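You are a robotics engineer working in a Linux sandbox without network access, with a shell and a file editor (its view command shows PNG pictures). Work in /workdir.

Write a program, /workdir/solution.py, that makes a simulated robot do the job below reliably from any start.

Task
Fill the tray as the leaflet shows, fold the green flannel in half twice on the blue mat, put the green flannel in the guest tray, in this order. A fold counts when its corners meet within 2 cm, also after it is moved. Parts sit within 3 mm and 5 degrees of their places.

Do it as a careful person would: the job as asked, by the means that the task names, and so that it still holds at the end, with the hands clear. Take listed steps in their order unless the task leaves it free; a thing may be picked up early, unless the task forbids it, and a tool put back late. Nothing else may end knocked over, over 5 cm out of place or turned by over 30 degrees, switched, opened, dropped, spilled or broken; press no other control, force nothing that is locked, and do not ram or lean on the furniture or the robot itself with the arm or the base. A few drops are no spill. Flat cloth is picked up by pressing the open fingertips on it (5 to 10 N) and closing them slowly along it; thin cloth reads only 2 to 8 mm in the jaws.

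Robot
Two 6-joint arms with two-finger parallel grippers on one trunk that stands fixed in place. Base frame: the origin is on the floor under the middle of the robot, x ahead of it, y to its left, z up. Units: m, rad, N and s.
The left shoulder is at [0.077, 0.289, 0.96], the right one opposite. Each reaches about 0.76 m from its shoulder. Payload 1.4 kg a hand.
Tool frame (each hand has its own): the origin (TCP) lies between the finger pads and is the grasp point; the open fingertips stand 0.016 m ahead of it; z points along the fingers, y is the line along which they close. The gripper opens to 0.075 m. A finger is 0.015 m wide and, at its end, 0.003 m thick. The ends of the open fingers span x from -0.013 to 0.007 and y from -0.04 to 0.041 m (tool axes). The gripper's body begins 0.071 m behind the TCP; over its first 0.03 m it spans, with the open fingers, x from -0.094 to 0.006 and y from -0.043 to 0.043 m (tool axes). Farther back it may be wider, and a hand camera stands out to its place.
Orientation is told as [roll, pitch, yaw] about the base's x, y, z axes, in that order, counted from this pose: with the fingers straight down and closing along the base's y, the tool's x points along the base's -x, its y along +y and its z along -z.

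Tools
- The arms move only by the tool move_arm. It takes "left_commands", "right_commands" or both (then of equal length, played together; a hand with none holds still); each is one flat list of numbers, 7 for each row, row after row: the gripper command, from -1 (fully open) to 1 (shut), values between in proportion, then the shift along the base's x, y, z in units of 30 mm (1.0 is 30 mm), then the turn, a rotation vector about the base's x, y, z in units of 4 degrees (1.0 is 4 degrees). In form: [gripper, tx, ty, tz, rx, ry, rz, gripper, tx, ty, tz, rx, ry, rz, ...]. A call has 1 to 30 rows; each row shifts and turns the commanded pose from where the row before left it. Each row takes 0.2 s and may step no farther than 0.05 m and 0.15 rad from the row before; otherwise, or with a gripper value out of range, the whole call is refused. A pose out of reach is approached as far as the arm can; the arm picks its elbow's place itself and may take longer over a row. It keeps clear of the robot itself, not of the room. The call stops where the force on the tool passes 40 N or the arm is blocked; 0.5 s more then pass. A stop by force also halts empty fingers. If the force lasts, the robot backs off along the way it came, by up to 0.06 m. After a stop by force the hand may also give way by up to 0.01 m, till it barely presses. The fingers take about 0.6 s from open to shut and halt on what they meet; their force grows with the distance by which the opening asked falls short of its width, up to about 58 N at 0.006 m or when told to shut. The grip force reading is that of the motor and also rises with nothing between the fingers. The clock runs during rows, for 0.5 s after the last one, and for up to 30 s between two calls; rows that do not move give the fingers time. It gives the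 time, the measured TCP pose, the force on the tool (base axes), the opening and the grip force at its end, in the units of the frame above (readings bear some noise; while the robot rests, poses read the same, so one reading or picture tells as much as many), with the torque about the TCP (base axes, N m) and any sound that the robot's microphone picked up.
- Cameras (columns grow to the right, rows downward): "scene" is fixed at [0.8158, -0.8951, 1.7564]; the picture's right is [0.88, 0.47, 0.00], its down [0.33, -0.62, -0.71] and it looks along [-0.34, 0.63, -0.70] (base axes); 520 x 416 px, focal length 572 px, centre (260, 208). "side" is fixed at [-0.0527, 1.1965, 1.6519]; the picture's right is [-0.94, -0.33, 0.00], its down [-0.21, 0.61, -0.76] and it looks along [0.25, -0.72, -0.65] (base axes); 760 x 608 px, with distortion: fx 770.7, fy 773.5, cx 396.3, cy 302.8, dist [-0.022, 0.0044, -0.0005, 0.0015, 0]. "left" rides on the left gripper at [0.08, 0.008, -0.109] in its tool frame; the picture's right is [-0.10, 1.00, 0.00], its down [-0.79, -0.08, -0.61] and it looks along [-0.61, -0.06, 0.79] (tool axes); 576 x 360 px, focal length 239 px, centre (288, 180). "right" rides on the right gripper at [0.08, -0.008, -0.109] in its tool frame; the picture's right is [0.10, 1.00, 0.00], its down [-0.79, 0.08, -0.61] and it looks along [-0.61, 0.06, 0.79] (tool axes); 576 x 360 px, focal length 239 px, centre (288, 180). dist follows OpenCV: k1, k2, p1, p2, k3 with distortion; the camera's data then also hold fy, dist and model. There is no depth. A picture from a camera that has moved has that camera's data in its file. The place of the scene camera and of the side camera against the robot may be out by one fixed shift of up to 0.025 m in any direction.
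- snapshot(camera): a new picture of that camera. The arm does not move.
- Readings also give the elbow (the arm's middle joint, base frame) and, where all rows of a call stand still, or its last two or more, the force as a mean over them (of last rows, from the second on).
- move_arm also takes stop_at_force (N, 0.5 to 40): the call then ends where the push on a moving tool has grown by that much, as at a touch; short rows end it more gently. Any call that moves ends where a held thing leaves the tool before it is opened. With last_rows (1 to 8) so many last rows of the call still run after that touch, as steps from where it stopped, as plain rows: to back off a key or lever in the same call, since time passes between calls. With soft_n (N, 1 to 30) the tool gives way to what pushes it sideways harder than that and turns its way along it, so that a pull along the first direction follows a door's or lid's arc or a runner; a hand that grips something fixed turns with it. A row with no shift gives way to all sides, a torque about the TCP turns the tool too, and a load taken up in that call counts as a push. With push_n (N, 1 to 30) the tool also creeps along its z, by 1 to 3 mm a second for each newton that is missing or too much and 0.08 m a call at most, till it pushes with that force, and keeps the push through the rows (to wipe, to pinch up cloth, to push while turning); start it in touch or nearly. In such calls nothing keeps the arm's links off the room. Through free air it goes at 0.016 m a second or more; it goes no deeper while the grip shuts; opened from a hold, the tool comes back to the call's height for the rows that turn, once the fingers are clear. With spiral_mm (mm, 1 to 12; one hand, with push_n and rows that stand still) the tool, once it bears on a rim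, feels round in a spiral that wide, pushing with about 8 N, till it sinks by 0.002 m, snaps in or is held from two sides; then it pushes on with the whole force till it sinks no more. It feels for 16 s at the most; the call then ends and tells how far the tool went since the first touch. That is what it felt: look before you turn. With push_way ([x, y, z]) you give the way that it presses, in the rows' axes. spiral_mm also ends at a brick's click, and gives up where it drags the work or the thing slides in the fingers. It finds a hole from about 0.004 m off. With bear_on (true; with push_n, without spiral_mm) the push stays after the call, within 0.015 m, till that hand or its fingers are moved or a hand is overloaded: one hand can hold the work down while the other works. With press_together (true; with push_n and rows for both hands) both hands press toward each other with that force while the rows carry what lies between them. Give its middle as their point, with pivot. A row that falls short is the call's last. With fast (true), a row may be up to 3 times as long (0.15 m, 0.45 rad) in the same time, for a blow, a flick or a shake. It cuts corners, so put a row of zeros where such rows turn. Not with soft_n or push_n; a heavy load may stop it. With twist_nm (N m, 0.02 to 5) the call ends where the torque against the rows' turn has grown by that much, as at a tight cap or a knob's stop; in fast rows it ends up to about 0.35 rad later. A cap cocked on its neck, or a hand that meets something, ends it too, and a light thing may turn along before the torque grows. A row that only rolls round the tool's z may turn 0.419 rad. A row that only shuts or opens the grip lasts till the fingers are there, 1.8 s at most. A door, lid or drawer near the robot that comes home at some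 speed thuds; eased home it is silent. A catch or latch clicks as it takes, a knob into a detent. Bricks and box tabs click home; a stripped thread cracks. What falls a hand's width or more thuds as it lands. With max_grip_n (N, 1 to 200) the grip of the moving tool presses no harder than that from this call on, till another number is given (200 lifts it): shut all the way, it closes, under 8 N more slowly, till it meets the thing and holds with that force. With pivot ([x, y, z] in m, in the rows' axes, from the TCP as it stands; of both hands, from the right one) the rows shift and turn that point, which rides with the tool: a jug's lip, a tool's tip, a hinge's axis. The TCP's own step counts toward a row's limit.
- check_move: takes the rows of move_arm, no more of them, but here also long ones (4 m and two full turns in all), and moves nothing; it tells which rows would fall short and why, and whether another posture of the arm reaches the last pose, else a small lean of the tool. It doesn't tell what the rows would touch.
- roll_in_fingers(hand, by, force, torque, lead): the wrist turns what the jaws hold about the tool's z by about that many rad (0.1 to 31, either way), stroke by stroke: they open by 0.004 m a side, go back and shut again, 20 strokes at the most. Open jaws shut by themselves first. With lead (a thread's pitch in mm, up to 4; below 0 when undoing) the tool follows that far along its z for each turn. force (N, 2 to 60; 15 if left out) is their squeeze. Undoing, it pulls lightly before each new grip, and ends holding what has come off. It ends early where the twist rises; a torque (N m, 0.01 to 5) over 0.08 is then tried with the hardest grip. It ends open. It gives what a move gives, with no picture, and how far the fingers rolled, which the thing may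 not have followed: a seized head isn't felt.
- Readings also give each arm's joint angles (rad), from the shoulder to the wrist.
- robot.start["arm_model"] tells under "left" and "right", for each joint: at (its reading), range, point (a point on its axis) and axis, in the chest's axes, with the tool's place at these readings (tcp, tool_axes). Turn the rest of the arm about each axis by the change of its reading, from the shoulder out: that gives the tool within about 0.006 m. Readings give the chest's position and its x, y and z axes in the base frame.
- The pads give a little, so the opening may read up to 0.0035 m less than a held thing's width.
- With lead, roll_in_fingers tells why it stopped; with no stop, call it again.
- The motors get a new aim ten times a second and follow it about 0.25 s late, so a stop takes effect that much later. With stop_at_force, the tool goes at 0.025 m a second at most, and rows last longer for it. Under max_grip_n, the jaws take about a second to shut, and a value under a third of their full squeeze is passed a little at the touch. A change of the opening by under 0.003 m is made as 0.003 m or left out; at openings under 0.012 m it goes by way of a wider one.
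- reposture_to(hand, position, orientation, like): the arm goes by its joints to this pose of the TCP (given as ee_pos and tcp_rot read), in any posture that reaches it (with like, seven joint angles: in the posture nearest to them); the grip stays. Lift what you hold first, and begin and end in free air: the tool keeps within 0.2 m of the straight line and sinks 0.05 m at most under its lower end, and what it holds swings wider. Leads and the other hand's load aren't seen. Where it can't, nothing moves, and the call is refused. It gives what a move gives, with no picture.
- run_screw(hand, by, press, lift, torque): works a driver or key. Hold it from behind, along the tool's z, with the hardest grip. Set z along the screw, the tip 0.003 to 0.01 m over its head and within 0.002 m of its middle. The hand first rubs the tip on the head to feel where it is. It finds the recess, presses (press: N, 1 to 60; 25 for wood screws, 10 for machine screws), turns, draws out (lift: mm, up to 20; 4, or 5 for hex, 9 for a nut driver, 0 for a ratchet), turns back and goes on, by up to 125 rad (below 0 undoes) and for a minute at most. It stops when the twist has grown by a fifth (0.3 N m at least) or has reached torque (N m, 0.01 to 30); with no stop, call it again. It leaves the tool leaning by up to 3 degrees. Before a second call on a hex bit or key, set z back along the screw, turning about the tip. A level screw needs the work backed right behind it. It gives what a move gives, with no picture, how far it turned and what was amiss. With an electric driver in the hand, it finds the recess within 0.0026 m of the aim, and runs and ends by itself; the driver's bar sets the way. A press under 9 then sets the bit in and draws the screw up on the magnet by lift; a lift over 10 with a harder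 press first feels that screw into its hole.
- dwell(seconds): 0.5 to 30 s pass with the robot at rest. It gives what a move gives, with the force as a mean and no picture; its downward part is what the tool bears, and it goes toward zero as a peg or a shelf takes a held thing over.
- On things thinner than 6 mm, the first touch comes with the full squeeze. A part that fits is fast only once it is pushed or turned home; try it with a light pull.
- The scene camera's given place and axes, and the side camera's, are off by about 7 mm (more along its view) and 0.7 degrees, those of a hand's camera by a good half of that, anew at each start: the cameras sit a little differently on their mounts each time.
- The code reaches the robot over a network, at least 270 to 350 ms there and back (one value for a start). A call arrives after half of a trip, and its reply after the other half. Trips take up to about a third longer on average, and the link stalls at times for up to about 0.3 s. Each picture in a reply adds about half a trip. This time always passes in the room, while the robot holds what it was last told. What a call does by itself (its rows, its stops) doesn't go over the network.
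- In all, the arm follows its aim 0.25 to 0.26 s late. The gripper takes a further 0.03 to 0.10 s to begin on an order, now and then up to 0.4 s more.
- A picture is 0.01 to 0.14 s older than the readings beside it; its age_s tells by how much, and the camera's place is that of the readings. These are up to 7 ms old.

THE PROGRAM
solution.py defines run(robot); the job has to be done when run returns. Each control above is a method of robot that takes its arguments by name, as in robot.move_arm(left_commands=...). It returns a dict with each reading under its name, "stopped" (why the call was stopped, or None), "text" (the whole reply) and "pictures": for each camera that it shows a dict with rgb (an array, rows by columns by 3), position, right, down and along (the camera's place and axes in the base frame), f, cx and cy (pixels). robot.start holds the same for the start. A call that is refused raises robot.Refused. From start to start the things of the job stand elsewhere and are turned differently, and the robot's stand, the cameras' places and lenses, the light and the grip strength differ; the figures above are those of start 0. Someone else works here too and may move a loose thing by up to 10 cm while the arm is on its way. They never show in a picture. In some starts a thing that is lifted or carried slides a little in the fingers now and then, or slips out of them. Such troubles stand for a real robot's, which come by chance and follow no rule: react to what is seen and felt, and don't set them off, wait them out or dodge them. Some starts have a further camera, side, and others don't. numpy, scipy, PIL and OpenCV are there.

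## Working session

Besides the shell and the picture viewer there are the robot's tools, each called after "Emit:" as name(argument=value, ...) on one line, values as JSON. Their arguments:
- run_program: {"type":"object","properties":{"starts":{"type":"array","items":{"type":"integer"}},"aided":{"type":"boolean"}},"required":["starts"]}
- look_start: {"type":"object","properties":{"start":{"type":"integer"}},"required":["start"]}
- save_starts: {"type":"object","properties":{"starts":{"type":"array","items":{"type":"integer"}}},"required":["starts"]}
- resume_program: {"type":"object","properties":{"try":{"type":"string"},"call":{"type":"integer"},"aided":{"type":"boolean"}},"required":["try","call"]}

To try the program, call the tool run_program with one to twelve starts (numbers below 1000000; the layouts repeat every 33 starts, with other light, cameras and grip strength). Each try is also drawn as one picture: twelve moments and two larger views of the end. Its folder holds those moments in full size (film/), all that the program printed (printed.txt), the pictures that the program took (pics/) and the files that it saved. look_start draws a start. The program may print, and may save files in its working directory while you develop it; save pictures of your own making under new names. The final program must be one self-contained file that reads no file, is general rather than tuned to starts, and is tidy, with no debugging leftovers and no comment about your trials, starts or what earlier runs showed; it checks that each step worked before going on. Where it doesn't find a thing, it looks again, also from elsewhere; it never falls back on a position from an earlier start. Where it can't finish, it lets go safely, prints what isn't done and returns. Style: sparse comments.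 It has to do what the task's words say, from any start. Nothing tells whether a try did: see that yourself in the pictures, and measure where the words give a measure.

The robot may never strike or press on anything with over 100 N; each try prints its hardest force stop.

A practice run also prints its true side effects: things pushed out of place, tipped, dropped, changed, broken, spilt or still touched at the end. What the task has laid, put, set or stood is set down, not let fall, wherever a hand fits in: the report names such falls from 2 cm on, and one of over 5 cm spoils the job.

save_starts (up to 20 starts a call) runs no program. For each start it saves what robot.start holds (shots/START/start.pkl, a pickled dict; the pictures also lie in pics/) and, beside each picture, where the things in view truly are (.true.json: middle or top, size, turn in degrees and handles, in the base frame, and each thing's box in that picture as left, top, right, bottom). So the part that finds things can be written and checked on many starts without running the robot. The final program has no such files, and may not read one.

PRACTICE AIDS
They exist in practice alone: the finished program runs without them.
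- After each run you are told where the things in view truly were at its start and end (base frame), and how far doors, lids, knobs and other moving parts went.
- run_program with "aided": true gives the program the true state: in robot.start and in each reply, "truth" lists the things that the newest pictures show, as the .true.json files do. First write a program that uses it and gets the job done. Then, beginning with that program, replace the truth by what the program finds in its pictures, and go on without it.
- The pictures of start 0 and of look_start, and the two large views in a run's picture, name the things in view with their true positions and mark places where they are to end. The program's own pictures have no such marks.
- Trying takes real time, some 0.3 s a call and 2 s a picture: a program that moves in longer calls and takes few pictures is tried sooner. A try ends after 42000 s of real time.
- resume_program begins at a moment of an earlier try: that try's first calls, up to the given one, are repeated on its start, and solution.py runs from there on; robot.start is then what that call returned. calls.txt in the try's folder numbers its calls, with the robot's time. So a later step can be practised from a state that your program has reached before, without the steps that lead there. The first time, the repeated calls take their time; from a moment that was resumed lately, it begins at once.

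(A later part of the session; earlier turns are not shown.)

```bash
cd /workdir; cat src/world.py src/setup.py
```

```text
# ---------------------------------------------------------------- tray and mat

TRAY_HALF, TRAY_HIGH = np.array([0.165, 0.108]), 0.028
BAY, BAY_HALF, BAY_FLOOR = np.array([-0.057, 0.0]), 0.1, 0.008
HOLES = [((0.139, 0.078), 0.016), ((0.139, 0.026), 0.016), ((0.139, -0.026), 0.016), ((0.139, -0.078), 0.013)]
POT_SEAT, DISH_SEAT = (0.081, -0.056), (0.081, 0.048)
POT_FLOOR, DISH_FLOOR, HOLE_FLOOR = 0.015, 0.021, 0.008
MAT_HALF = np.array([0.21, 0.28])
MAT_HUES = np.array([0.158, -0.174])
RIM, FOOT, HOLE, HEM = range(4)


def circle(centre, radius, count):
    a = np.arange(count) * 2 * np.pi / count
    normals = np.c_[np.cos(a), np.sin(a)]
    return np.array(centre) + radius * normals, normals


def oblong(centre, half, step, cut=0.004):
    points, normals = [], []
    for n in np.array([(1.0, 0.0), (-1.0, 0.0), (0.0, 1.0), (0.0, -1.0)]):
        along = np.abs(n[::-1])
        length = along @ half - cut
        for t in np.linspace(-length, length, int(2 * length / step)):
            points.append(centre + n * half + t * along)
            normals.append(n)
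    return np.array(points), np.array(normals)


def table_edges():
    """Rows of: point, the way its wall faces, kind, and the hole or seat that it belongs to."""
    rows = []

    def add(outline, facing, z, kind, seat=-1):
        points, normals = outline
        rows.append(np.c_[points, np.full(len(points), z), facing * normals, np.tile([0, kind, seat], (len(points), 1))])

    for k, (centre, radius) in enumerate(HOLES):
        add(circle(centre, radius - 0.00015, 24), -1, TRAY_HIGH, HOLE, k)
    for seat, outline, facing, floor in ((4, circle(POT_SEAT, 0.0249, 36), -1, POT_FLOOR),
                                         (5, oblong(DISH_SEAT, np.array([0.028, 0.04]), 0.004), -1, DISH_FLOOR),
                                         (-1, oblong(BAY, np.full(2, BAY_HALF), 0.006, 0.008), -1, BAY_FLOOR),
                                         (-1, oblong((0, 0), TRAY_HALF, 0.007), 1, 0.0)):
        add(outline, facing, TRAY_HIGH, RIM, seat)
        add(outline, facing, floor, FOOT, seat)
    add(oblong((0, 0), MAT_HALF + 0.0001, 0.011), 1, 0.0003, HEM)
    return np.vstack(rows)


EDGES = table_edges()
EDGE_KIND, EDGE_SEAT = EDGES[:, 6].astype(int), EDGES[:, 7].astype(int)
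ON_MAT = EDGE_KIND == HEM


def placed_edges(tray, mat, chosen=slice(None)):
    rows, on_mat = EDGES[chosen], ON_MAT[chosen, None]
    points = np.where(on_mat, carry(flat_pose(mat), rows[:, :3]), carry(flat_pose(tray), rows[:, :3]))
    return points, np.where(on_mat, rows[:, 3:6] @ rz(mat[2]).T, rows[:, 3:6] @ rz(tray[2]).T)


def scan_table(view, on_mat, centre, span):
    """Search a picture for the mat or the tray; gives x, y, yaw and how well it matched."""
    step, pad = 0.003, 130
    count = (np.array(span) / step).astype(int)
    xs, ys = (c + step * np.arange(-n - pad, n + pad + 1) for c, n in zip(centre, count))
    z = TABLE + (0 if on_mat else TRAY_HIGH)
    uv = view.project(np.stack(np.broadcast_arrays(xs[:, None], ys[None], z), -1))
    plan = sample(view.blue if on_mat else np.log(view.light), uv)
    slope = slopes(plan, 1.6 if on_mat else 1.0)[..., ::-1] * view.sees(uv, 6)[..., None]
    slope /= np.maximum(norm(slope), 0.035 if on_mat else 0.08)[..., None]
    rows = EDGES[ON_MAT if on_mat else (EDGE_KIND == RIM) | (EDGE_KIND == HOLE)][::2]
    best = (-np.inf, None)
    for yaw in np.radians(np.arange(-20, 20.1, 2.5)):
        points, facing = rows[:, :3] @ rz(yaw).T, rows[:, 3:6] @ rz(yaw).T
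        shown = (facing @ unit(view.pose[0] - at(centre, z)) > 0.15) | (rows[:, 6] >= HOLE)
        score = 0
        for (i, j), n in zip(np.round(points[shown, :2] / step).astype(int) + pad, facing[shown, :2].astype(np.float32)):
            window = slope[i:i + 2 * count[0] + 1, j:j + 2 * count[1] + 1]
            score = score - window[..., 0] * n[0] - window[..., 1] * n[1]
        i, j = np.unravel_index(score.argmax(), score.shape)
        best = max(best, (score[i, j] / shown.sum(), (xs[i + pad], ys[j + pad], yaw)))
    return np.array(best[1]), best[0]


def is_wood(rgb):
    r, g, b = np.moveaxis(rgb, -1, 0)
    return (r > 1.25 * b) & (g > 0.52 * r) & (g < 0.97 * r) & (g > 1.08 * b)


def expected_edges(view, pose, tray, mat, hidden):
    points, facing = placed_edges(tray, mat)
    uv = view.project(points, pose)
    shown = ((facing * unit(pose[0] - points)).sum(1) > 0.15) | (EDGE_KIND >= HOLE)
    chosen = np.flatnonzero(shown & view.sees(uv, 4) & (view.local(points, pose)[:, 2] > 0.03) & ~hidden)
    normals = view.normals(points[chosen], np.cross(UP, facing[chosen]), pose)
    outward = ((view.project(points + 1e-4 * facing, pose) - uv)[chosen] * normals).sum(1) > 0
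    return chosen, uv[chosen], normals * np.where(outward == (EDGE_KIND[chosen] == FOOT), 1, -1)[:, None]


def find_edges(view, chosen, uv, normals, reach):
    hem = ON_MAT[chosen]
    light, offsets = across(view.light, uv, normals, reach)
    blue = across(view.blue, uv, normals, reach)[0]
    miss, strength = peaks(rises(np.where(hem[:, None], 1.5 * blue, light / light.mean(1, keepdims=True))), offsets)
    uv = uv + normals * miss[:, None]
    good = (strength > 0.08) & is_wood(sample(view.colour, uv + normals * np.where(hem, -2.5, 2.0)[:, None]))
    return chosen[good], uv[good], normals[good]


def edge_misfit(view, pose, tray, mat, found):
    """Misses in pixels, and their derivatives by the camera's twist, the tray's and the mat's place."""
    chosen, uv, normals = found
    points = placed_edges(tray, mat, chosen)[0]
    pull = view.pull(points, normals, pose)
    places = [np.c_[pull[:, :2], np.cross(points - at(place, 0), pull)[:, 2]] * (ON_MAT[chosen, None] == is_mat)
              for place, is_mat in ((tray, False), (mat, True))]
    return ((uv - view.project(points, pose)) * normals).sum(1), np.c_[-pull, -np.cross(points - pose[0], pull), *places]


def edge_weights(miss, scale):
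    return 1 / (2.5 * scale) ** 2 / (1 + (miss / scale) ** 2) ** 2


def match_edges(view, pose, tray, mat, spread, hidden):
    """The likeliest twist of the camera and shifts of tray and mat, and the edges that bear it out."""
    chosen, uv, normals = expected_edges(view, pose, tray, mat, hidden)
    if len(chosen) < 25:
        return None
    info = np.linalg.inv(spread)
    J = edge_misfit(view, pose, tray, mat, (chosen, uv, normals))[1]
    doubt = np.sqrt(np.percentile((J @ spread * J).sum(1), 80))
    guesses, reaches = [np.zeros(12)], (4, 3, 2, 2)
    if doubt > 2:
        reaches = (9, 7, 5, 4, 3, 2, 2)
        guesses += likely_guesses(view, pose, tray, mat, spread, chosen, normals, min(doubt / 3, 5))
    best = None
    for x in guesses:
        for reach in reaches:
            seen = expected_edges(view, nudged(pose, x), tray + x[6:9], mat + x[9:], hidden)
            if len(seen[0]) < 15:
                break
            found = find_edges(view, *seen, reach)
            for scale in (reach / 2, reach / 3, reach / 4):
                miss, J = edge_misfit(view, nudged(pose, x), tray + x[6:9], mat + x[9:], found)
                weight = edge_weights(miss, scale)
                x = x + np.linalg.solve(J.T * weight @ J + info, J.T @ (weight * miss) - info @ x)
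        else:
            close = np.abs(miss) < 0.6
            merit = close.sum() - 0.2 * len(seen[0]) - x @ info @ x
            if best is None or merit > best[0]:
                best = merit, x, tuple(a[np.abs(miss) < 1.2] for a in found), seen[0], found[0][close]
    return best and best[1:]


def likely_guesses(view, pose, tray, mat, spread, chosen, normals, blur):
    keep = EDGE_KIND[chosen] != FOOT
    chosen, normals = chosen[keep][::2], normals[keep][::2]
    points = placed_edges(tray, mat, chosen)[0]
    slope = np.dstack([slopes(np.log(view.light), blur), slopes(1.5 * view.blue, blur)]) * view.free[..., None]
    rng = np.random.default_rng(0)
    xs = rng.multivariate_normal(np.zeros(12), 1.3 * spread, 4000)
    for narrowing in (0.3, 0.15, None):
        moves = np.where(ON_MAT[chosen, None], xs[:, None, 9:11], xs[:, None, 6:8])
        offsets = points + np.pad(moves, ((0, 0), (0, 0), (0, 1))) - (pose[0] + xs[:, None, :3])
        c = offsets @ (Rot.from_rotvec(xs[:, 3:6]).as_matrix() @ pose[1])
        uv = c[..., :2] / np.maximum(c[..., 2:], 1e-3) * view.focal + view.centre
        g = sample(slope, uv)
        g = (np.where(ON_MAT[chosen, None], g[..., 2:], g[..., :2]) * normals).sum(-1)
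        order = np.argsort(-(np.clip(g * blur, -0.05, 0.12) * view.sees(uv)).sum(1))
        if narrowing:
            xs = np.repeat(xs[order[:60]], 40, 0) + narrowing * rng.multivariate_normal(np.zeros(12), spread, 2400)
    picked = []
    for k in order[:400]:
        if len(picked) < 5 and all(norm(uv[k] - uv[j]).mean() > 5 for j in picked):
            picked.append(k)
    return list(xs[picked])


class World:
    """The arms' flaws and the places of mat and tray, fitted to all hand pictures so far."""

    JITTER = np.diag(np.repeat([0.0005, 0.0012], 3) ** 2)
    FLAWS = {'left': slice(0, 30), 'right': slice(30, 60)}

    def __init__(self, tray, mat):
        self.mean = np.r_[FLAW_MEAN, FLAW_MEAN, mat, tray]
        self.x = self.mean.copy()
        places = np.kron(np.ones((2, 2)), np.diag([0.02, 0.02, 0.015]) ** 2) + np.diag([0.005, 0.005, 0.015] * 2) ** 2
        self.prior = np.zeros((66, 66))
        self.prior[:60, :60], self.prior[60:, 60:] = np.diag(np.tile(FLAW_SPREAD, 2) ** -2), np.linalg.inv(places)
        self.spread = np.linalg.inv(self.prior)
        self.sightings = []
        self.filled = set()

    @property
    def mat(self):
        return self.x[60:63]

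    @property
    def tray(self):
        return self.x[-3:]

    def flaws(self, hand):
        return self.x[self.FLAWS[hand]]

    def tray_may_move(self, by, to=None):
        n = len(self.x)
        start = self.tray if to is None else to
        self.mean = np.r_[self.mean, self.mean[-3:] + start - self.tray]
        self.x = np.r_[self.x, start]
        self.prior = np.pad(self.prior, (0, 3))
        self.prior[n - 3:, n - 3:] += np.kron([[1, -1], [-1, 1]], np.diag(np.array([by, by, 4 * by]) ** -2.0))
        self.solve(1)

    def camera(self, view, tray_at):
        """A hand camera's pose as the fit has it, and the derivative of it, tray and mat by the state."""
        tool, by_flaws = flawed(view.hand, self.flaws(view.hand), *view.state)
        pose = compose(tool, view.mount)
        by_flaws[:3] += np.cross(by_flaws[3:].T, pose[0] - tool[0]).T
        D = np.zeros((12, len(self.x)))
        D[:6, self.FLAWS[view.hand]] = by_flaws
        D[6:9, tray_at:tray_at + 3] = D[9:, 60:63] = np.eye(3)
        return pose, D

    def hidden(self):
        return np.isin(EDGE_SEAT, list(self.filled))

    def sight(self, view):
        """Place a hand's view by the edges in it and learn from it; tells the share of the tray's edges that were met."""
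        tray_at = len(self.x) - 3
        view.pose, D = self.camera(view, tray_at)
        spread = D @ self.spread @ D.T + np.pad(self.JITTER, (0, 6))
        match = match_edges(view, view.pose, self.tray, self.mat, spread, self.hidden())
        if match is None:
            return None
        x, found, seen, met = match
        if len(met) > max(25, 0.33 * len(seen)):
            self.sightings.append([view.lens(), found, tray_at, x[:6]])
            self.x = self.x + self.spread @ D.T @ np.linalg.solve(spread, x)
            self.sightings[-1][3] = gap(nudged(view.pose, x), self.camera(view, tray_at)[0])
            self.solve(2)
            view.pose = nudged(self.camera(view, tray_at)[0], self.sightings[-1][3])
        on_tray = (~ON_MAT[seen]).sum()
        return (~ON_MAT[met]).sum() / on_tray if on_tray > 60 else None

    def solve(self, rounds):
        steady = np.linalg.inv(self.JITTER)
        for _ in range(rounds):
            H, g, backs = self.prior.copy(), self.prior @ (self.mean - self.x), []
            for view, found, tray_at, own in self.sightings:
                pose, D = self.camera(view, tray_at)
                miss, J = edge_misfit(view, nudged(pose, own), self.x[tray_at:tray_at + 3], self.mat, found)
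                weight = edge_weights(miss, 0.5)
                A, b = J.T * weight @ J, J.T @ (weight * miss)
                K = np.linalg.inv(A[:6, :6] + steady)
                alone = K @ (b[:6] - steady @ own)
                H += D.T @ (A - A[:, :6] @ K @ A[:6]) @ D
                g += D.T @ (b - A[:, :6] @ alone)
                backs.append((alone, K @ A[:6] @ D))
            self.spread = np.linalg.inv(H)
            step = self.spread @ g
            self.x = self.x + step
            for sighting, (alone, follow) in zip(self.sightings, backs):
                sighting[3] = sighting[3] + alone - follow @ step


# ---------------------------------------------------------------- getting the bearings

def get_bearings(rig):
    """Find mat and tray, and learn from them where the hands and their cameras truly are."""
    for hand, arm in rig.arms.items():
        rig.swing(arm, [ik(hand, PARKED[hand])], opening=JAW)
    views = [rig.picture(camera) for camera in rig.cameras]
    scans = [(scan_table(v, False, (0.45, 0.0), (0.25, 0.3)), scan_table(v, True, (0.47, 0.35), (0.25, 0.4))) for v in views]
    (tray, _), (mat, _) = max(scans, key=lambda scan: scan[0][1] + scan[1][1])
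    rig.world = World(tray, mat)
    for hand, arm in rig.arms.items():
        for k, (offset, distance, lean, spin, swerve) in enumerate((((0.0, 0.06), 0.36, 0.15, 0, 0), ((0.03, 0.0), 0.3, 0.2, 0.9, -0.3),
                                                                    ((0.0, 0.05), 0.3, 0.2, -0.9, 0.3), ((0.06, 0.0), 0.27, 0.55, 0, 0))):
            for more in np.arange(0, 0.6, 0.1):
                pose = watching(hand, at(rig.world.tray[:2] + offset, TABLE + 0.02), distance, lean + more, spin, swerve)
                pose[0][2] = max(pose[0][2], 0.9)
                if arm.reaches(pose, 0.08):
                    break
            rig.swing(arm, [arm.joints_for(pose)], rest=1)
            view = rig.picture(hand)
            if k == 0:
                arm.mount = fit_mount([view, View(rig.robot.start['pictures'][hand])], arm.given_mount)
            rig.place_view(view)
        rig.swing(arm, [ik(hand, PARKED[hand])])
    return views
```

```bash
cd /workdir; cat src/rig.py
```

```text
# ---------------------------------------------------------------- room to move

def box_distance(points, pose, half):
    d = np.abs((points - pose[0]) @ pose[1]) - half
    return norm(np.maximum(d, 0)) + np.minimum(d.max(-1), 0)


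@functools.lru_cache(None)
def hand_balls(hand, opening):
    """The hand as balls (x, y, z, radius) in the tool's frame."""
    balls = []
    for z in (0.016, 0.012, 0.007, 0.0, -0.008, -0.016, -0.025, -0.033, -0.04, -0.048, -0.06, -0.07):
        far, thick = (np.interp(-z, -FINGER[:, 0], FINGER[:, k]) for k in (1, 2))
        for x in np.linspace(far, FINGER_NEAR, 2 + int(-far / 0.009)):
            balls += [(x, side * (opening / 2 + y), z, 0.0) for side in (-1, 1) for y in (0, thick)]
    balls += [(x, y, z, 0.008) for x in np.linspace(-0.087, -0.002, 6) for y in np.linspace(-0.04, 0.04, 6) for z in (-0.066, -0.082)]
    balls += [(-0.044, 0, z, 0.035) for z in (-0.11, -0.14, -0.17)]
    balls += [(x, 0.006 * SIDE[hand], -0.117, 0.01) for x in (0.0, 0.015, 0.03, 0.045, 0.06)]
    return np.array(balls + [(0.085, 0.008 * SIDE[hand], -0.117, 0.024)])


def link_balls(hand, q):
    shoulder, elbow, wrist, centre = chain(hand, q)[1][1:5]
    balls = [np.r_[a + (b - a) * s, 0.04] for a, b in ((shoulder, elbow), (elbow, wrist)) for s in (0.4, 0.6, 0.8, 1.0)]
    return np.array(balls + [np.r_[wrist, 0.05], np.r_[centre, 0.05]])


BULKY_HAND = np.array([[-0.044, 0, -0.12, 0.04], [-0.044, 0, -0.07, 0.068], [-0.02, 0.025, -0.03, 0.035], [-0.02, -0.025, -0.03, 0.035],
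                       [0, 0, 0, 0.025], [0.085, 0, -0.117, 0.034], [0.035, 0, -0.117, 0.025]])


def moved_balls(pose, balls):
    return np.c_[carry(pose, balls[:, :3]), balls[:, 3]]


PLATE = (np.array([0.0375, 0.0, 0.87]), np.eye(3)), np.array([0.1175, 0.42, 0.027])


def robot_distance(points):
    d = box_distance(points, *PLATE) - 0.008
    for hand in SIDE:
        d = np.minimum(d, norm(points - arm_base(hand) + [0, 0, 0.02]) - 0.07)
    return d


def tray_distance(points, tray):
    local = (points - at(tray, TABLE)) @ rz(tray[2])
    xy, z = local[..., :2], local[..., 2]
    d = box_distance(local, (np.zeros(3), np.eye(3)), np.r_[TRAY_HALF, TRAY_HIGH])
    return np.maximum(d, np.minimum(BAY_HALF - np.abs(xy - BAY).max(-1), z - BAY_FLOOR))


def leaflet_distance(points, tray):
    x, y, z = np.moveaxis((points - at(tray, TABLE)) @ rz(tray[2]), -1, 0)
    return np.maximum(np.maximum(0.83 * (0.24 - x) + 0.56 * z, y - 0.23), z - 0.27)


def laundry_distance(points, mat):
    x, y, z = np.moveaxis((points - at(mat, TABLE)) @ rz(mat[2]), -1, 0)
    return np.maximum(z - 0.06, np.minimum(0.28 - y, np.maximum(0.2 - x, -y)))


# ---------------------------------------------------------------- the robot

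PARKED = {hand: (np.array([0.24, 0.56 * SIDE[hand], 0.99]), tool_rot(0.9 * SIDE[hand], 0.2)) for hand in SIDE}


def spline(waypoints, lengths, pace):
    """Rows along a chain of legs, gentle at both ends; a leg is a function of its share."""
    ends = np.cumsum(lengths)
    total = max(ends[-1], 1e-6)
    count = max(2, int(np.ceil(total / pace + min(2.0, total / pace * 2))))
    speed = np.minimum(np.minimum(np.arange(count) + 0.5, np.arange(count)[::-1] + 0.3) / 2, 1)
    out = []
    for s in np.cumsum(speed) / speed.sum() * total:
        k = min(np.searchsorted(ends, s), len(ends) - 1)
        out.append(waypoints[k](1 - (ends[k] - s) / max(lengths[k], 1e-9)))
    return out


def stride(a, b):
    d = gap(a, b)
    return max(norm(d[:3]), 0.3 * norm(d[3:]))


class Arm:
    STICK = np.array([0.003, 0.008, 0.007, 0.005, 0.005, 0.004])

    def __init__(self, hand, reading):
        self.hand = hand
        self.flaws = FLAW_MEAN
        self.sense = np.zeros(6)
        self.q = None
        self.hear(reading)
        self.aim, self.unsure = self.read, True
        self.load = np.zeros((0, 4))
        self.grip = 1 - 2 * min(self.opening / JAW, 1)
        self.given_mount = compose(invert(self.read), View(reading['pictures'][hand]).given)
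        self.mount, self.mounts_read = self.given_mount, 1

    def hear(self, reading):
        get = lambda name: np.array(reading[f'{self.hand}_{name}'], float)
        q = np.delete(get('joint angles'), 2)
        if self.q is not None:
            self.sense = np.clip(self.sense + (q - self.q) / 0.003 * (np.abs(q - self.q) > 0.0025), -1, 1)
        self.q = q
        self.read = get('ee_pos'), Rot.from_euler('xyz', get('tcp_rot')).as_matrix() @ DOWN
        self.opening, self.force = float(get('opening')), get('contact_force')

    @property
    def pose(self):
        return flawed(self.hand, self.flaws, self.read, self.q, self.sense)[0]

    def pose_at(self, q):
        return flawed(self.hand, self.flaws, fk(self.hand, q), q, np.zeros(6))[0]

    def joints_for(self, pose, sense=0):
        """The joint readings that put the tool truly there, or None."""
        f, foot = self.flaws, arm_base(self.hand)
        p, R = compose(pose, invert((f[24:27], turn(f[27:30]))))
        T = turn(-f[21:24])
        q = ik(self.hand, (foot + T @ (p - f[18:21] - foot), T @ R))
        return None if q is None else q - f[:6] - f[6:12] * gravity_torques(*chain(self.hand, q)) - f[12:18] * sense

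    def reaches(self, pose, margin=0.03):
        return slack(self.joints_for(pose)) > margin

    def command_for(self, pose):
        q = self.joints_for(pose)
        if slack(q) < -0.02:
            raise Trouble(f'the {self.hand} arm does not reach there')
        return fk(self.hand, q)

    def aimed_joints(self):
        q = ik(self.hand, self.aim)
        return self.q if q is None else q

    def aimed(self):
        return self.pose_at(self.aimed_joints())

    def give(self, pose):
        """How far the fingertips yield upward per newton."""
        tool, points, axes = chain(self.hand, self.joints_for(pose))
        return (np.cross(axes, tip_of(tool) - points)[:, 2] ** 2 / JOINT_STIFFNESS).sum()

    def leaning(self, pose, toward=None, most=1.8, margin=0.04):
        """The pose, leant outward about its fingertips as far as it takes to reach it; None if that does not help."""
        way = rz(facing(self.hand, pose[0]) if toward is None else toward)
        for lean in np.arange(0, most, 0.025):
            leant = tip_pose(tip_of(pose), way @ ry(-lean) @ way.T @ pose[1])
            if self.reaches(leant, margin):
                return leant
        return None


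class Rig:
    def __init__(self, robot):
        self.robot = robot
        self.arms = {hand: Arm(hand, robot.start) for hand in SIDE}
        self.cameras = [name for name in ('scene', 'side') if name in robot.start['pictures']]
        self.world = None
        self.things = []
        self.casts = {}
        self.stopped = None

    def call(self, control, **arguments):
        reply = getattr(self.robot, control)(**arguments)
        for arm in self.arms.values():
            arm.hear(reply)
        self.stopped = reply['stopped']
        return reply

    def send(self, commands, grips=None, rest=0, **options):
        """Play commanded poses, hand by hand; true if the call was not stopped."""
        count = max(len(poses) for poses in commands.values()) + rest
        rows = {}
        for hand, poses in commands.items():
            arm = self.arms[hand]
            poses = [arm.aim] + list(poses)
            poses += poses[-1:] * (count + 1 - len(poses))
            grip = np.broadcast_to((grips or {}).get(hand, arm.grip), count)
            rows[hand] = np.c_[grip, [gap(b, a) for a, b in zip(poses, poses[1:])]]
            arm.aim, arm.grip = poses[-1], float(grip[-1])
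        parts = np.max([np.maximum(norm(r[:, 1:4]) / 0.049, norm(r[:, 4:]) / 0.147) for r in rows.values()], 0).astype(int) + 1
        count = parts.sum()
        for hand, r in rows.items():
            rows[hand] = np.repeat(np.c_[r[:, 0], r[:, 1:] / parts[:, None] / np.repeat([0.03, np.radians(4)], 3)], parts, 0)
        for k in range(0, count, 30):
            reply = self.call('move_arm', **{f'{hand}_commands': r[k:k + 30].ravel().tolist() for hand, r in rows.items()}, **options)
            lost = self.stopped or 'out of reach' in reply['text']
            if lost or 'push_n' in options:
                for hand in rows:
                    self.arms[hand].aim, self.arms[hand].unsure = self.arms[hand].read, not self.stopped
            if lost:
                return False
        return True

    def follow(self, paths, pace=0.04, grips=None, rest=0, **options):
        """Move the hands together along straight legs through true poses."""
        chains = {hand: [self.arms[hand].aimed()] + list(poses) for hand, poses in paths.items()}
        legs = range(max(map(len, chains.values())) - 1)
        lengths = [max(stride(c[k], c[k + 1]) for c in chains.values()) for k in legs]
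        rows = spline([lambda s, k=k: {hand: between(c[k], c[k + 1], s) for hand, c in chains.items()} for k in legs], lengths, pace)
        return self.send({hand: [self.arms[hand].command_for(row[hand]) for row in rows] for hand in paths}, grips, rest, **options)

    def line(self, arm, *poses, pace=0.03, opening=None, **options):
        grips = None if opening is None else {arm.hand: 1 - 2 * opening / JAW}
        return self.follow({arm.hand: poses}, pace, grips, **options)

    def swing(self, arm, joints, pace=0.04, opening=None, **options):
        """Move through joint postures."""
        if arm.unsure:
            self.anchor(arm)
        qs = [arm.aimed_joints()] + list(joints)
        dense = [a + (b - a) * s for a, b in zip(qs, qs[1:]) for s in np.linspace(0, 1, 8, endpoint=False)] + qs[-1:]
        poses = [fk(arm.hand, q) for q in dense]
        legs = [lambda s, a=a, b=b: fk(arm.hand, a + (b - a) * s) for a, b in zip(dense, dense[1:])]
        rows = spline(legs, [stride(a, b) for a, b in zip(poses, poses[1:])], pace)
        return self.send({arm.hand: rows}, None if opening is None else {arm.hand: 1 - 2 * opening / JAW}, **options)

    def anchor(self, arm):
        """Make the commanded pose a known one."""
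        p, R = arm.aim = arm.read
        arm.unsure = False
        try:
            self.call('reposture_to', hand=arm.hand, position=p.tolist(), orientation=Rot.from_matrix(R @ DOWN).as_euler('xyz').tolist())
        except self.robot.Refused:
            pass

    def clearance(self, arm, qs, opening=None, table=True, ignore=(), load=True):
        """The least room that arm, hand and load have in these postures."""
        shape = hand_balls(arm.hand, round(max(arm.opening, 0) if opening is None else opening, 3))
        shape = np.vstack([shape, arm.load]) if load else shape
        hand = np.vstack([moved_balls(arm.pose_at(q), shape) for q in qs])
        balls = np.vstack([hand] + [link_balls(arm.hand, q) for q in qs])
        points, tray = balls[:, :3], self.world.tray
        rooms = [tray_distance(points, tray), leaflet_distance(points, tray), laundry_distance(points, self.world.mat)]
        rooms += [thing.distance(points) for thing in self.things if thing not in ignore]
        other = next(a for a in self.arms.values() if a is not arm)
        rooms += [norm(points - b[:3]) - b[3] for b in np.vstack([moved_balls(other.pose, BULKY_HAND), link_balls(other.hand, other.q)])]
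        if table:
            rooms.append(points[:, 2] - TABLE)
        return min((np.min(rooms, 0) - balls[:, 3]).min(), (robot_distance(hand[:, :3]) - hand[:, 3]).min())

    def way(self, arm, start, goal, opening=None):
        """Postures that lead from one to the other with room to spare, or None."""
        wanted = min(0.025, self.clearance(arm, [start], opening), self.clearance(arm, [goal], opening)) - 0.003

        def raised(q, z, inward):
            p, R = arm.pose_at(q)
            p = at(p[:2] + inward * unit(arm_base(arm.hand)[:2] - p[:2]), max(p[2], TABLE + z))
            pose = arm.leaning((p, R), most=1.0)
            return pose and arm.joints_for(pose)

        routes = [[]]
        for inward, z in itertools.product((0, 0.06, -0.06), (0.1, 0.14, 0.18, 0.24, 0.3)):
            a, b = raised(start, z, inward), raised(goal, z, inward)
            routes += [[a], [b], [a, b]]
        for route in routes:
            if any(q is None for q in route):
                continue
            qs = [start] + route + [goal]
            steps = [max(2, int(stride(fk(arm.hand, a), fk(arm.hand, b)) / 0.015)) for a, b in zip(qs, qs[1:])]
            dense = [a + (b - a) * s for a, b, n in zip(qs, qs[1:], steps) for s in np.arange(1, n + 1) / n]
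            if all(self.clearance(arm, dense[k::3], opening) > wanted for k in range(min(3, len(dense)))):
                return qs[1:]
        return None

    def travel(self, arm, pose, opening=None, pace=0.042, **options):
        goal = arm.joints_for(pose)
        if slack(goal) < 0:
            raise Trouble(f'the {arm.hand} arm does not reach there')
        widest = max(arm.opening, opening or 0)
        route = self.way(arm, arm.aimed_joints(), goal, widest)
        if route is None:
            raise Trouble(f'no free way for the {arm.hand} arm')
        return self.swing(arm, route, pace, opening, **options)

    def park(self, arm):
        return self.travel(arm, PARKED[arm.hand])

    def jaws(self, arm, opening, rows=1, **options):
        grips = np.linspace(arm.grip, 1 - 2 * opening / JAW, rows + 1)[1:]
        return self.send({arm.hand: [arm.aim] * rows}, {arm.hand: grips}, **options)

    def settle(self, arm, pose, within=0.0007, tries=6, weights=(1, 1, 1)):
        """Work the joints against their friction till the tool rests at this pose."""
        for _ in range(tries):
            miss = gap(pose, arm.pose)
            if norm(miss[:3] * weights) < within and norm(miss[3:]) < 0.015:
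                return True
            now, aimed = ik(arm.hand, arm.read), ik(arm.hand, arm.aim)
            wanted = ik(arm.hand, nudged(arm.read, miss))
            if now is None or aimed is None or wanted is None:
                return False
            error = wanted - now
            way = np.clip(error / np.array([0.001, 0.0015, 0.002, 0.003, 0.004, 0.008]), -1, 1)
            way *= np.abs(way) > 0.6
            held = aimed - now
            lead = np.where(way > 0, np.maximum(held, 0.8 * Arm.STICK), np.where(way < 0, np.minimum(held, -0.8 * Arm.STICK), held))
            goal = fk(arm.hand, now + lead + 0.9 * error * (way != 0))
            if not self.send({arm.hand: [between(arm.aim, goal, 0.6), goal]}):
                return False
        return norm(gap(pose, arm.pose)[:3] * weights) < within

    def picture(self, camera):
        view = View(self.robot.snapshot(camera=camera)['pictures'][camera])
        view.camera = camera
        if camera in self.arms:
            arm = self.arms[camera]
            arm.mounts_read += 1
            arm.given_mount = between(arm.given_mount, compose(invert(arm.read), view.given), 1 / arm.mounts_read)
            view.hand, view.opening = camera, arm.opening
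            view.state = compose(view.given, invert(arm.given_mount)), arm.q, arm.sense
        return view

    def place_view(self, view):
        arm = self.arms[view.hand]
        view.mount = arm.mount
        view.mask_gripper(arm.mount, view.opening)
        view.tray_met = self.world.sight(view)
        view.tool = compose(view.pose, invert(arm.mount))
        self.balance(view)
        for arm in self.arms.values():
            arm.flaws = self.world.flaws(arm.hand)
        return view

    def balance(self, view):
        """Take out the camera's colour cast, as judged by the mat."""
        logs = np.log(cv2.GaussianBlur(view.colour, (0, 0), 0.8))
        hues = logs[..., 1:2] - logs[..., ::2]
        spots = np.array(list(itertools.product(np.linspace(-0.95, 0.95, 40), repeat=2))) * MAT_HALF
        spots = carry(flat_pose(self.world.mat), np.c_[spots, np.zeros(len(spots))])
        uv = view.project(spots[view.local(spots)[:, 2] > 0.05])
        found = sample(hues, np.vstack([uv[view.sees(uv)], [0, 0]]))[:-1]
        found = found[found[:, 0] - found[:, 1] > 0.2]
        casts = self.casts.setdefault(view.camera, [])
        if len(found) > 150:
            casts.append(np.median(found, 0) - MAT_HUES)
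        view.hues = hues - (np.median(casts, 0) if casts else np.zeros(2)).astype(np.float32)

    def look(self, arm):
        return self.place_view(self.picture(arm.hand))


def facing(hand, point):
    return bearing(point[:2] - arm_base(hand)[:2])


def watching(hand, target, distance, lean, spin=0.0, swerve=0.0, off_axis=0.33):
    """The tool pose whose camera sees the target from that far, in the clear part of its picture."""
    R = tool_rot(facing(hand, target) + swerve, lean, spin)
    return target - R @ (np.array([0.08, 0, -0.109]) + distance * np.array([-np.sin(off_axis), 0, np.cos(off_axis)])), R
```

```bash
cd /workdir; cat src/outline.py src/cloth.py src/dev.py src/z0.py src/z1.py
```

```text
# ---------------------------------------------------------------- seeing the flannel

SHEET = 0.31


def greenness(view):
    gr, gb = view.hues[..., 0], view.hues[..., 1]
    return np.minimum(np.minimum(gr, gb - 0.04), gr + 0.8 * gb - 0.17)


def greyness(view):
    grey = (norm(view.hues - np.float32([-0.04, 0.06])) < 0.11) | ((view.light < 0.2 * np.median(view.light)) & (greenness(view) < 0))
    return cv2.dilate(cv2.morphologyEx(grey.astype(np.uint8), cv2.MORPH_OPEN, np.ones((5, 5))), np.ones((3, 3)))


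def cloth_map(views, points):
    """For points in the room: whether the views all show flannel there, and whether none of them sees the place."""
    score = np.full(points.shape[:-1], np.inf, np.float32)
    for view in views:
        uv = view.project(points)
        seen = view.sees(uv) & (view.local(points)[..., 2] > 0.03) & (sample(greyness(view), uv) == 0)
        score = np.where(seen, np.minimum(score, sample(greenness(view), uv)), score)
    hidden = np.isinf(score)
    return cv2.morphologyEx(((score > 0) & ~hidden).astype(np.uint8), cv2.MORPH_OPEN, np.ones((3, 3))), hidden


def main_patch(mask, cell=None):
    """The biggest patch of a mask, or the fair-sized one that comes nearest to a cell."""
    count, labels, stats, _ = cv2.connectedComponentsWithStats(mask)
    areas = np.r_[0, stats[1:, cv2.CC_STAT_AREA]]
    cells = np.argwhere(areas[labels] > 150)
    if cell is None or not len(cells):
        return (labels == max(areas.argmax(), 1)).astype(np.uint8)
    return (labels == labels[tuple(cells[norm(cells - cell).argmin()])]).astype(np.uint8)


def fit_line(points):
    centre = points.mean(0)
    _, spread, axes = np.linalg.svd(points - centre, full_matrices=False)
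    return centre, axes[0] * np.sign(axes[0] @ (points[-1] - points[0])), spread[1] / np.sqrt(len(points))


def cross2(a, b):
    return a[..., 0] * b[..., 1] - a[..., 1] * b[..., 0]


def left_of(way):
    return np.array([-way[1], way[0]])


class Corner:
    """A bend of the outline, with lines fitted to its two legs."""

    def __init__(self, outline, k):
        count = len(outline.points)
        legs = [fit_line(outline.points[(k + way * np.arange(5, 24)) % count]) for way in (1, -1)]
        (a, self.first, bent_a), (b, self.second, bent_b) = legs
        self.angle = np.arctan2(cross2(self.first, self.second), self.first @ self.second) % (2 * np.pi)
        self.inward = unit(self.first + self.second)
        self.end = outline.points[k]
        meeting = a + self.first * cross2(b - a, self.second) / max(cross2(self.first, self.second), 0.1)
        self.blunt = norm(outline.points - meeting).min()
        self.bent = max(bent_a, bent_b)
        self.seen = not outline.hidden[(k + np.arange(-15, 16)) % count].any()
        self.square = self.seen and abs(self.angle - np.pi / 2) < 0.3 and self.blunt < 0.0095 and self.bent < 0.002
        self.tip = meeting + 0.004 * self.inward if self.square else self.end


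class Outline:
    """The flannel's outline from above, counterclockwise."""

    STEP = 0.002

    def __init__(self, world, views, height=0.005, near=None):
        self.origin = world.mat[:2] - MAT_HALF - [0.1, 0.28]
        xs, ys = (o + self.STEP * np.arange(n) for o, n in zip(self.origin, (320, 470)))
        cloth, self.unseen = cloth_map(views, np.stack(np.broadcast_arrays(xs[:, None], ys[None], TABLE + height), -1))
        patch = main_patch(cloth, None if near is None else (near - self.origin) / self.STEP)
        self.mask = ndimage.binary_fill_holes(patch).astype(np.uint8)
        self.area = self.mask.sum() * self.STEP ** 2
        self.found = self.area > 0.002
        if not self.found:
            return
        cells = max(cv2.findContours(self.mask, cv2.RETR_EXTERNAL, cv2.CHAIN_APPROX_NONE)[0], key=len)[:, 0, ::-1]
        if cross2(cells, np.roll(cells, -1, 0)).sum() < 0:
            cells = cells[::-1]
        ring = ndimage.gaussian_filter1d(self.origin + self.STEP * cells, 1.0, axis=0, mode='wrap')
        lengths = np.r_[0, np.cumsum(norm(np.roll(ring, -1, 0) - ring))]
        marks = np.arange(0, lengths[-1], self.STEP)
        points = np.column_stack([np.interp(marks, lengths[:-1], ring[:, k], period=lengths[-1]) for k in (0, 1)])
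        self.normals = unit(np.roll(points, 4, 0) - np.roll(points, -4, 0))[:, ::-1] * [-1, 1]
        self.points = points + 0.5 * self.STEP * self.normals
        self.hidden = self.lookup(ndimage.binary_dilation(self.unseen, iterations=2), self.points)
        self.inside = self.origin + self.STEP * np.argwhere(self.mask)
        self.centre = self.inside.mean(0)

    def lookup(self, grid, points):
        i, j = np.clip(np.round((points - self.origin) / self.STEP).astype(int), 0, np.array(grid.shape) - 1).T
        return grid[i, j]

    def corners(self):
        back, on = self.points - np.roll(self.points, 9, 0), np.roll(self.points, -9, 0) - self.points
        bend = np.arctan2(cross2(back, on), (back * on).sum(1))
        return [Corner(self, k) for k in np.flatnonzero((bend > 0.7) & (bend == ndimage.maximum_filter1d(bend, 21, mode='wrap')))]

    def tail(self, way):
        """The point that lies farthest that way, and the direction from it into the cloth."""
        reach = self.points @ way
        end = self.points[reach > reach.max() - 0.003]
        end = end[norm(end - self.points[reach.argmax()]) < 0.02].mean(0)
        return end, unit(self.inside[norm(self.inside - end) < 0.045].mean(0) - end)


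# ---------------------------------------------------------------- handling the flannel

ACROSS = np.pi / 2
AHEAD, LEFT = np.array([1.0, 0.0]), np.array([0.0, 1.0])


def towards(angle):
    return np.array([np.cos(angle), np.sin(angle)])


class Flannel:
    def __init__(self, rig):
        self.rig = rig
        self.left, self.right = rig.arms['left'], rig.arms['right']
        self.mat_corner = rig.world.mat[:2] - MAT_HALF
        self.station = self.choose_station()

    def choose_station(self):
        """Where the near right corner is to lie: well on the mat, yet within the right arm's reach."""
        for share in np.linspace(1, 0, 11):
            spot = self.mat_corner + [0.02 + 0.05 * share, 0.012 + 0.04 * share]
            spot[0] = max(spot[0], 0.27)
            if self.pinch_pose(self.right, spot + 0.03, ACROSS, most=0.62):
                break
        return spot

    def pinch_pose(self, arm, xy, heading, top=0.005, most=0.77):
        pose = arm.leaning(tip_pose(at(xy, TABLE + top), tool_rot(heading, 0)), heading, most, 0.06)
        if pose and arm.reaches(shifted(pose, 0.03 * UP), 0.02) and self.rig.clearance(arm, [arm.joints_for(pose)], 0.06, table=False) > 0.006:
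            return pose
        return None

    def pinch_along(self, arm, xy, way, top=0.005, stray=0.9):
        """A pose that closes as nearly along that way as the arm can."""
        for off in sorted(np.linspace(-stray, stray, 13), key=abs):
            for heading in sorted(wrap(bearing(way) + off + np.array([ACROSS, -ACROSS])), key=lambda h: abs(wrap(h - 1.0))):
                pose = self.pinch_pose(arm, xy, heading, top)
                if pose:
                    return pose
        raise Trouble(f'the {arm.hand} hand cannot pinch the flannel where it lies')

    def hold(self, arm, tip, heading):
        for back in np.arange(0, 1, 0.05) * np.sign(heading - facing(arm.hand, tip)):
            pose = arm.leaning(tip_pose(tip, tool_rot(heading - back, 0)))
            if pose:
                return pose
        raise Trouble(f'the {arm.hand} arm cannot hold the flannel there')

    @staticmethod
    def holds(arm):
        return 0.0007 < arm.opening < 0.03

    def pinch(self, arm, pose, width, force=7.0):
        rig = self.rig
        rig.travel(arm, arm.leaning(shifted(pose, 0.07 * UP)), opening=width)
        near = shifted(pose, 0.014 * UP)
        rig.line(arm, shifted(pose, 0.03 * UP), near, pace=0.02)
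        miss = at(near[0] - arm.pose[0], 0)
        rig.line(arm, shifted(pose, 0.7 * miss - (0.003 + force * arm.give(pose)) * UP), pace=0.01, rest=1)
        if not rig.jaws(arm, 0, rows=10):
            rig.jaws(arm, 0)
        rig.line(arm, shifted(pose, 0.012 * UP), pace=0.02)
        return self.holds(arm)

    def carry(self, tips, headings=None, pace=0.03, **options):
        """Take the fingertips through these points, leaning as little as they may; headings are those at the end."""
        rig = self.rig
        chains = {arm: np.array([tip_of(arm.aimed())] + list(points)) for arm, points in tips.items()}
        counts = np.maximum(1, np.ceil(np.max([norm(np.diff(c, axis=0)) for c in chains.values()], 0) / 0.03)).astype(int)
        paths = {}
        for arm, points in chains.items():
            R = arm.aimed()[1]
            upright = turn(np.cross(R[:, 2], -UP) * np.arccos(-R[2, 2]) / max(norm(R[:2, 2]), 1e-9)) @ R
            first = bearing(-upright[:, 0])
            steps = [a + (b - a) * (k + 1) / n for a, b, n in zip(points, points[1:], counts) for k in range(n)]
            turns = np.linspace(first, (headings or {}).get(arm, first), len(steps) + 1)[1:]
            off = turn_vec(R @ self.hold(arm, points[0], first)[1].T)
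            paths[arm.hand] = []
            for k, (tip, heading) in enumerate(zip(steps, turns)):
                pose = self.hold(arm, tip, heading)
                eased = tip_pose(tip, turn(off * max(0, 1 - (k + 1) / 4)) @ pose[1])
                paths[arm.hand].append(eased if arm.reaches(eased, 0.01) else pose)
        return rig.follow(paths, pace, **options)

    def let_go(self, *arms, width=0.05):
        self.rig.send({arm.hand: [arm.aim] * 4 for arm in arms}, {arm.hand: np.linspace(arm.grip, 1 - 2 * width / JAW, 5)[1:] for arm in arms})
        self.carry({arm: [tip_of(arm.aimed()) + 0.07 * UP] for arm in arms}, pace=0.025)

    def survey(self, height=0.005, rows=(0.06, 0.26)):
        views = []
        for y in rows:
            tip = [max(self.mat_corner[0] + 0.08, 0.3), self.mat_corner[1] + y, TABLE + 0.26]
            self.rig.travel(self.left, self.hold(self.left, tip, ACROSS), opening=JAW)
            views.append(self.rig.look(self.left))
        return Outline(self.rig.world, views, height)

    def pick_edge(self, outline, attempt):
        """Pinch the heap's rim a hand's width from one of its lobes."""
        reach = norm(outline.points - outline.centre)
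        lobes = np.flatnonzero(reach == ndimage.maximum_filter1d(reach, 61, mode='wrap'))
        spots = [(k + way * 38) % len(reach) for k in lobes[np.argsort(-reach[lobes])] for way in (1, -1)]
        for k in np.roll(spots, -attempt):
            try:
                pose = self.pinch_along(self.left, outline.points[k] - 0.016 * outline.normals[k], outline.normals[k], 0.008, 0.5)
            except Trouble:
                continue
            return self.pinch(self.left, pose, 0.055)
        raise Trouble('the flannel lies out of reach')

    def hanging_length(self):
        """How far the flannel hangs below the left fingertips, as the right hand's camera sees it."""
        arm, tip = self.right, tip_of(self.left.pose)
        way = unit(tip[:2] - arm_base('right')[:2] + [0.25, 0])
        self.rig.travel(arm, tip_pose(at(tip[:2] - 0.27 * way, TABLE + 0.27), tool_rot(bearing(way), 0.95)), opening=JAW)
        view = self.rig.look(arm)
        side = left_of(unit(tip[:2] - view.pose[0][:2]))
        drops, offsets = np.arange(0, 0.5, 0.003), np.arange(-0.13, 0.13, 0.003)
        cloth = cloth_map([view], tip - drops[:, None, None] * UP + offsets[:, None] * at(side, 0))[0]
        rows = np.flatnonzero(main_patch(cloth).sum(1))
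        return drops[rows[-1]] if len(rows) > 20 and drops[rows[0]] < 0.2 else None

    def trail(self, length, way):
        """Lay the lowest corner at the station."""
        start = self.station + 0.015 - 0.02 * way
        start[0] = max(start[0], 0.25)
        raised = length - 0.15
        path = [(0, length + 0.02), (0.075, length - 0.02), (0.19 + 0.5 * raised, 0.85 * raised)]
        self.carry({self.left: [at(start + along * way, TABLE + z) for along, z in path]}, pace=0.025)

    def take_tail(self, way):
        arm = self.right
        self.rig.travel(arm, arm.leaning(shifted(self.pinch_pose(arm, self.station, ACROSS), 0.09 * UP + [-0.02, 0.0, 0])), opening=JAW)
        outline = Outline(self.rig.world, [self.rig.look(arm)], near=self.station)
        if not outline.found:
            return None
        tip, inward = outline.tail(-way)
        say('tail', tip, inward, self.station); tell('tail')
        return tip if self.pinch(arm, self.pinch_along(arm, tip + 0.022 * inward, inward), 0.058) else None

    def both(self, path, span, headings=None, **options):
        """Carry both hands side by side; the path gives how far ahead of the station and how high."""
        x, y = self.station + [0, 0.02]
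        return self.carry({arm: [[x + ahead, y + aside, TABLE + z] for ahead, z in path]
                           for arm, aside in ((self.right, 0), (self.left, span))}, headings, **options)

    def lay(self, span, headings=None):
        self.both([(0.08, 0.33)], span, headings or {self.left: ACROSS, self.right: ACROSS}, rest=2)
        self.both([(-0.015, 0.288), (0.045, 0.263), (0.195, 0.115)], span, pace=0.025)

    def put_down(self, span):
        for ahead in np.arange(0.2, 0.1, -0.02):
            pose = self.hold(self.right, at(self.station + [ahead, 0.02], TABLE + 0.022), ACROSS)
            if self.rig.clearance(self.right, [self.right.joints_for(pose)], 0.05, table=False) > 0.012:
                break
        self.both([(ahead, 0.022)], span, {self.right: ACROSS})
        self.let_go(self.left, self.right)
        self.rig.park(self.right)


# ---- development hooks
import pickle, time, traceback, atexit
np.set_printoptions(precision=4, suppress=True, linewidth=170)
LOG = []
def say(*a):
    with open('say.txt', 'a') as f: print(f'[{DEV["n"]} {DEV["t"]:.0f}s]', *a, file=f)
DEV = dict(n=0, t=0.0, truth=None, views=0)
_call, _picture, _place = Rig.call, Rig.picture, Rig.place_view
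def call_(self, control, **kw):
    r = _call(self, control, **kw); DEV['n'] += 1; DEV['t'] = r['t']; DEV['text'] = r['text']
    if r['stopped'] or 'out of reach' in r['text']:
        say('STOP', r['stopped'], [l for l in r['text'].split('\n') if 'reach' in l])
    return r
class Spy:
    def __init__(s, robot): s.r = robot; s.start = robot.start; s.Refused = robot.Refused; DEV['truth'] = robot.start.get('truth')
    def __getattr__(s, n): return getattr(s.r, n)
    def snapshot(s, camera):
        r = s.r.snapshot(camera=camera); DEV['n'] += 1; DEV['truth'] = r.get('truth'); return r
def picture_(self, camera):
    v = _picture(self, camera); v.n = DEV['n']; v.truth = DEV['truth']; v.camera = camera
    if camera not in self.arms: keep(v)
    return v
def keep(v):
    d = {k: w for k, w in v.__dict__.items() if k not in ('colour', 'light', 'blue', 'rgb', 'free', 'hues')}
    d['png'] = cv2.imencode('.png', v.rgb)[1]
    with open('views.pkl', 'ab') as f: pickle.dump(d, f)
def place_(self, v):
    _place(self, v); v.world = (self.world.tray.copy(), self.world.mat.copy()); v.cast = np.median(self.casts[v.camera], 0) if self.casts.get(v.camera) else np.zeros(2); keep(v); return v
Rig.call, Rig.picture, Rig.place_view = call_, picture_, place_
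def true_of(name):
    return next((t for t in DEV['truth'] or [] if t['name'] == name and 'centre' in t), None)
_run = run
def run(robot):
    t = time.process_time()
    try: _run(Spy(robot))
    except Exception:
        say(traceback.format_exc())
    say('cpu', time.process_time() - t)

def save_rig(rig, extra=None):
    robot, rig.robot = rig.robot, None
    def plain(o):
        if isinstance(o, (Rig, Arm, World, View)): return ('@', type(o).__name__, {k: plain(v) for k, v in o.__dict__.items()})
        if isinstance(o, dict): return {k: plain(v) for k, v in o.items()}
        if isinstance(o, list): return [plain(v) for v in o]
        return o
    pickle.dump((plain(rig), extra, DEV['n']), open(f'rig_{DEV["n"]}.pkl', 'wb'))
    rig.robot = robot
def load_rig(robot, path):
    def rich(o):
        if isinstance(o, tuple) and len(o) == 3 and isinstance(o[0], str) and o[0] == '@':
            x = object.__new__(globals()[o[1]]); x.__dict__.update({k: rich(v) for k, v in o[2].items()}); return x
        if isinstance(o, dict): return {k: rich(v) for k, v in o.items()}
        if isinstance(o, list): return [rich(v) for v in o]
        return o
    rig, extra, DEV['n'] = pickle.load(open(path, 'rb'))
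    rig = rich(rig); rig.robot = robot
    return rig, extra
def mine(rig, p):
    """true point -> my frame"""
    t = DEV['tray']
    return np.asarray(p, float) + at(rig.world.tray[:2] - t[:2], 0)

def flannel(): return true_of('green flannel')
def tell(tag=''):
    t = flannel()
    say(tag, t and {k: t[k] for k in ('centre', 'own_corners', 'top_z', 'lies_open') if k in t})
def begin(robot):
    rig = Rig(robot)
    for t in robot.start.get('truth') or []:
        if t['name'] == 'blue mat': DEV['tray'] = np.array(t.get('top', t.get('centre'))) - [0.025, 0.425, 0]
    rig.first = get_bearings(rig); rig.first = None
    say('world', rig.world.tray, rig.world.mat, DEV.get('tray'))
    return rig
def corners(rig): return np.array([mine(rig, c) for c in flannel()['own_corners']])
def rel(rig, arm):
    d = corners(rig) - tip_of(arm.pose); k = norm(d).argmin()
    return int(k), (d[k] * 1000).round(), arm.opening
def shots(rig, tag='', hands=()):
    rig.picture('scene'); tell(tag)
    return [rig.look(rig.arms[h]) for h in hands]
def resume(robot, path):
    rig, DEV['tray'] = load_rig(robot, '/workdir/runs/' + path)
    return rig

def run(robot):
    rig = begin(robot); f = Flannel(rig); L, R = f.left, f.right
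    say('station', f.station, f.mat_corner)
    for attempt in range(3):
        o = f.survey(0.012); tell('heap')
        if not f.pick_edge(o, attempt): say('empty P'); f.let_go(L); continue
        say('P', rel(rig, L))
        f.carry({L: [tip_of(L.aimed()) + 0.1 * UP, at(f.station + [0.04, 0.06], TABLE + 0.47)]}, {L: 0.3}, rest=2)
        length = f.hanging_length(); tell('hang')
        say('length', length, flannel() and tip_of(L.pose)[2] - corners(rig)[:, 2].min(), L.opening)
        if length: break
    way = towards(0.6)
    rig.park(R)
    f.trail(length, way)
    tip = f.take_tail(way)
    shots(rig, 'taken'); say('R', rel(rig, R))
    if tip is None: return
    f.lay(length - 0.06)
    def put_left():
        p = tip_of(L.aimed()); r = tip_of(R.aimed())
        f.carry({L: [at(p[:2] + [0.05, -0.02], TABLE + 0.015)]}); f.let_go(L)
    shots(rig, 'laid1', ('right',)); say(rel(rig, L), rel(rig, R))
    put_left()
    o = f.survey(rows=(0.12,))
    tip, inward = o.tail(-AHEAD); say('apex', tip, inward); tell('apex')
    ok = f.pinch(L, f.pinch_along(L, tip + 0.022 * inward, inward), 0.058)
    shots(rig, 'taken'); say('L', ok, rel(rig, L))
    if not ok: return
    save_rig(rig, DEV['tray'])
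    for heading in (ACROSS, 0.0, -0.8):
        f.both([(0.08, 0.33)], 0.24, {L: ACROSS, R: heading})
        if heading == ACROSS:
            rig.line(L, shifted(L.aimed(), [0, 0.008, 0]), pace=0.01); f0 = L.force
            f.carry({L: [tip_of(L.aimed()) + [0, 0.05, 0]]}, pace=0.005, stop_at_force=3)
            span = tip_of(L.pose)[1] - tip_of(R.pose)[1]
            shots(rig, 'taut'); say('span', span, f0, L.force, rel(rig, L), rel(rig, R))
            span -= 0.006
        f.lay(span, {L: ACROSS, R: heading})
        shots(rig, 'laid %.1f' % heading)
    f.put_down(span)
    o = f.survey(); tell('end')
```

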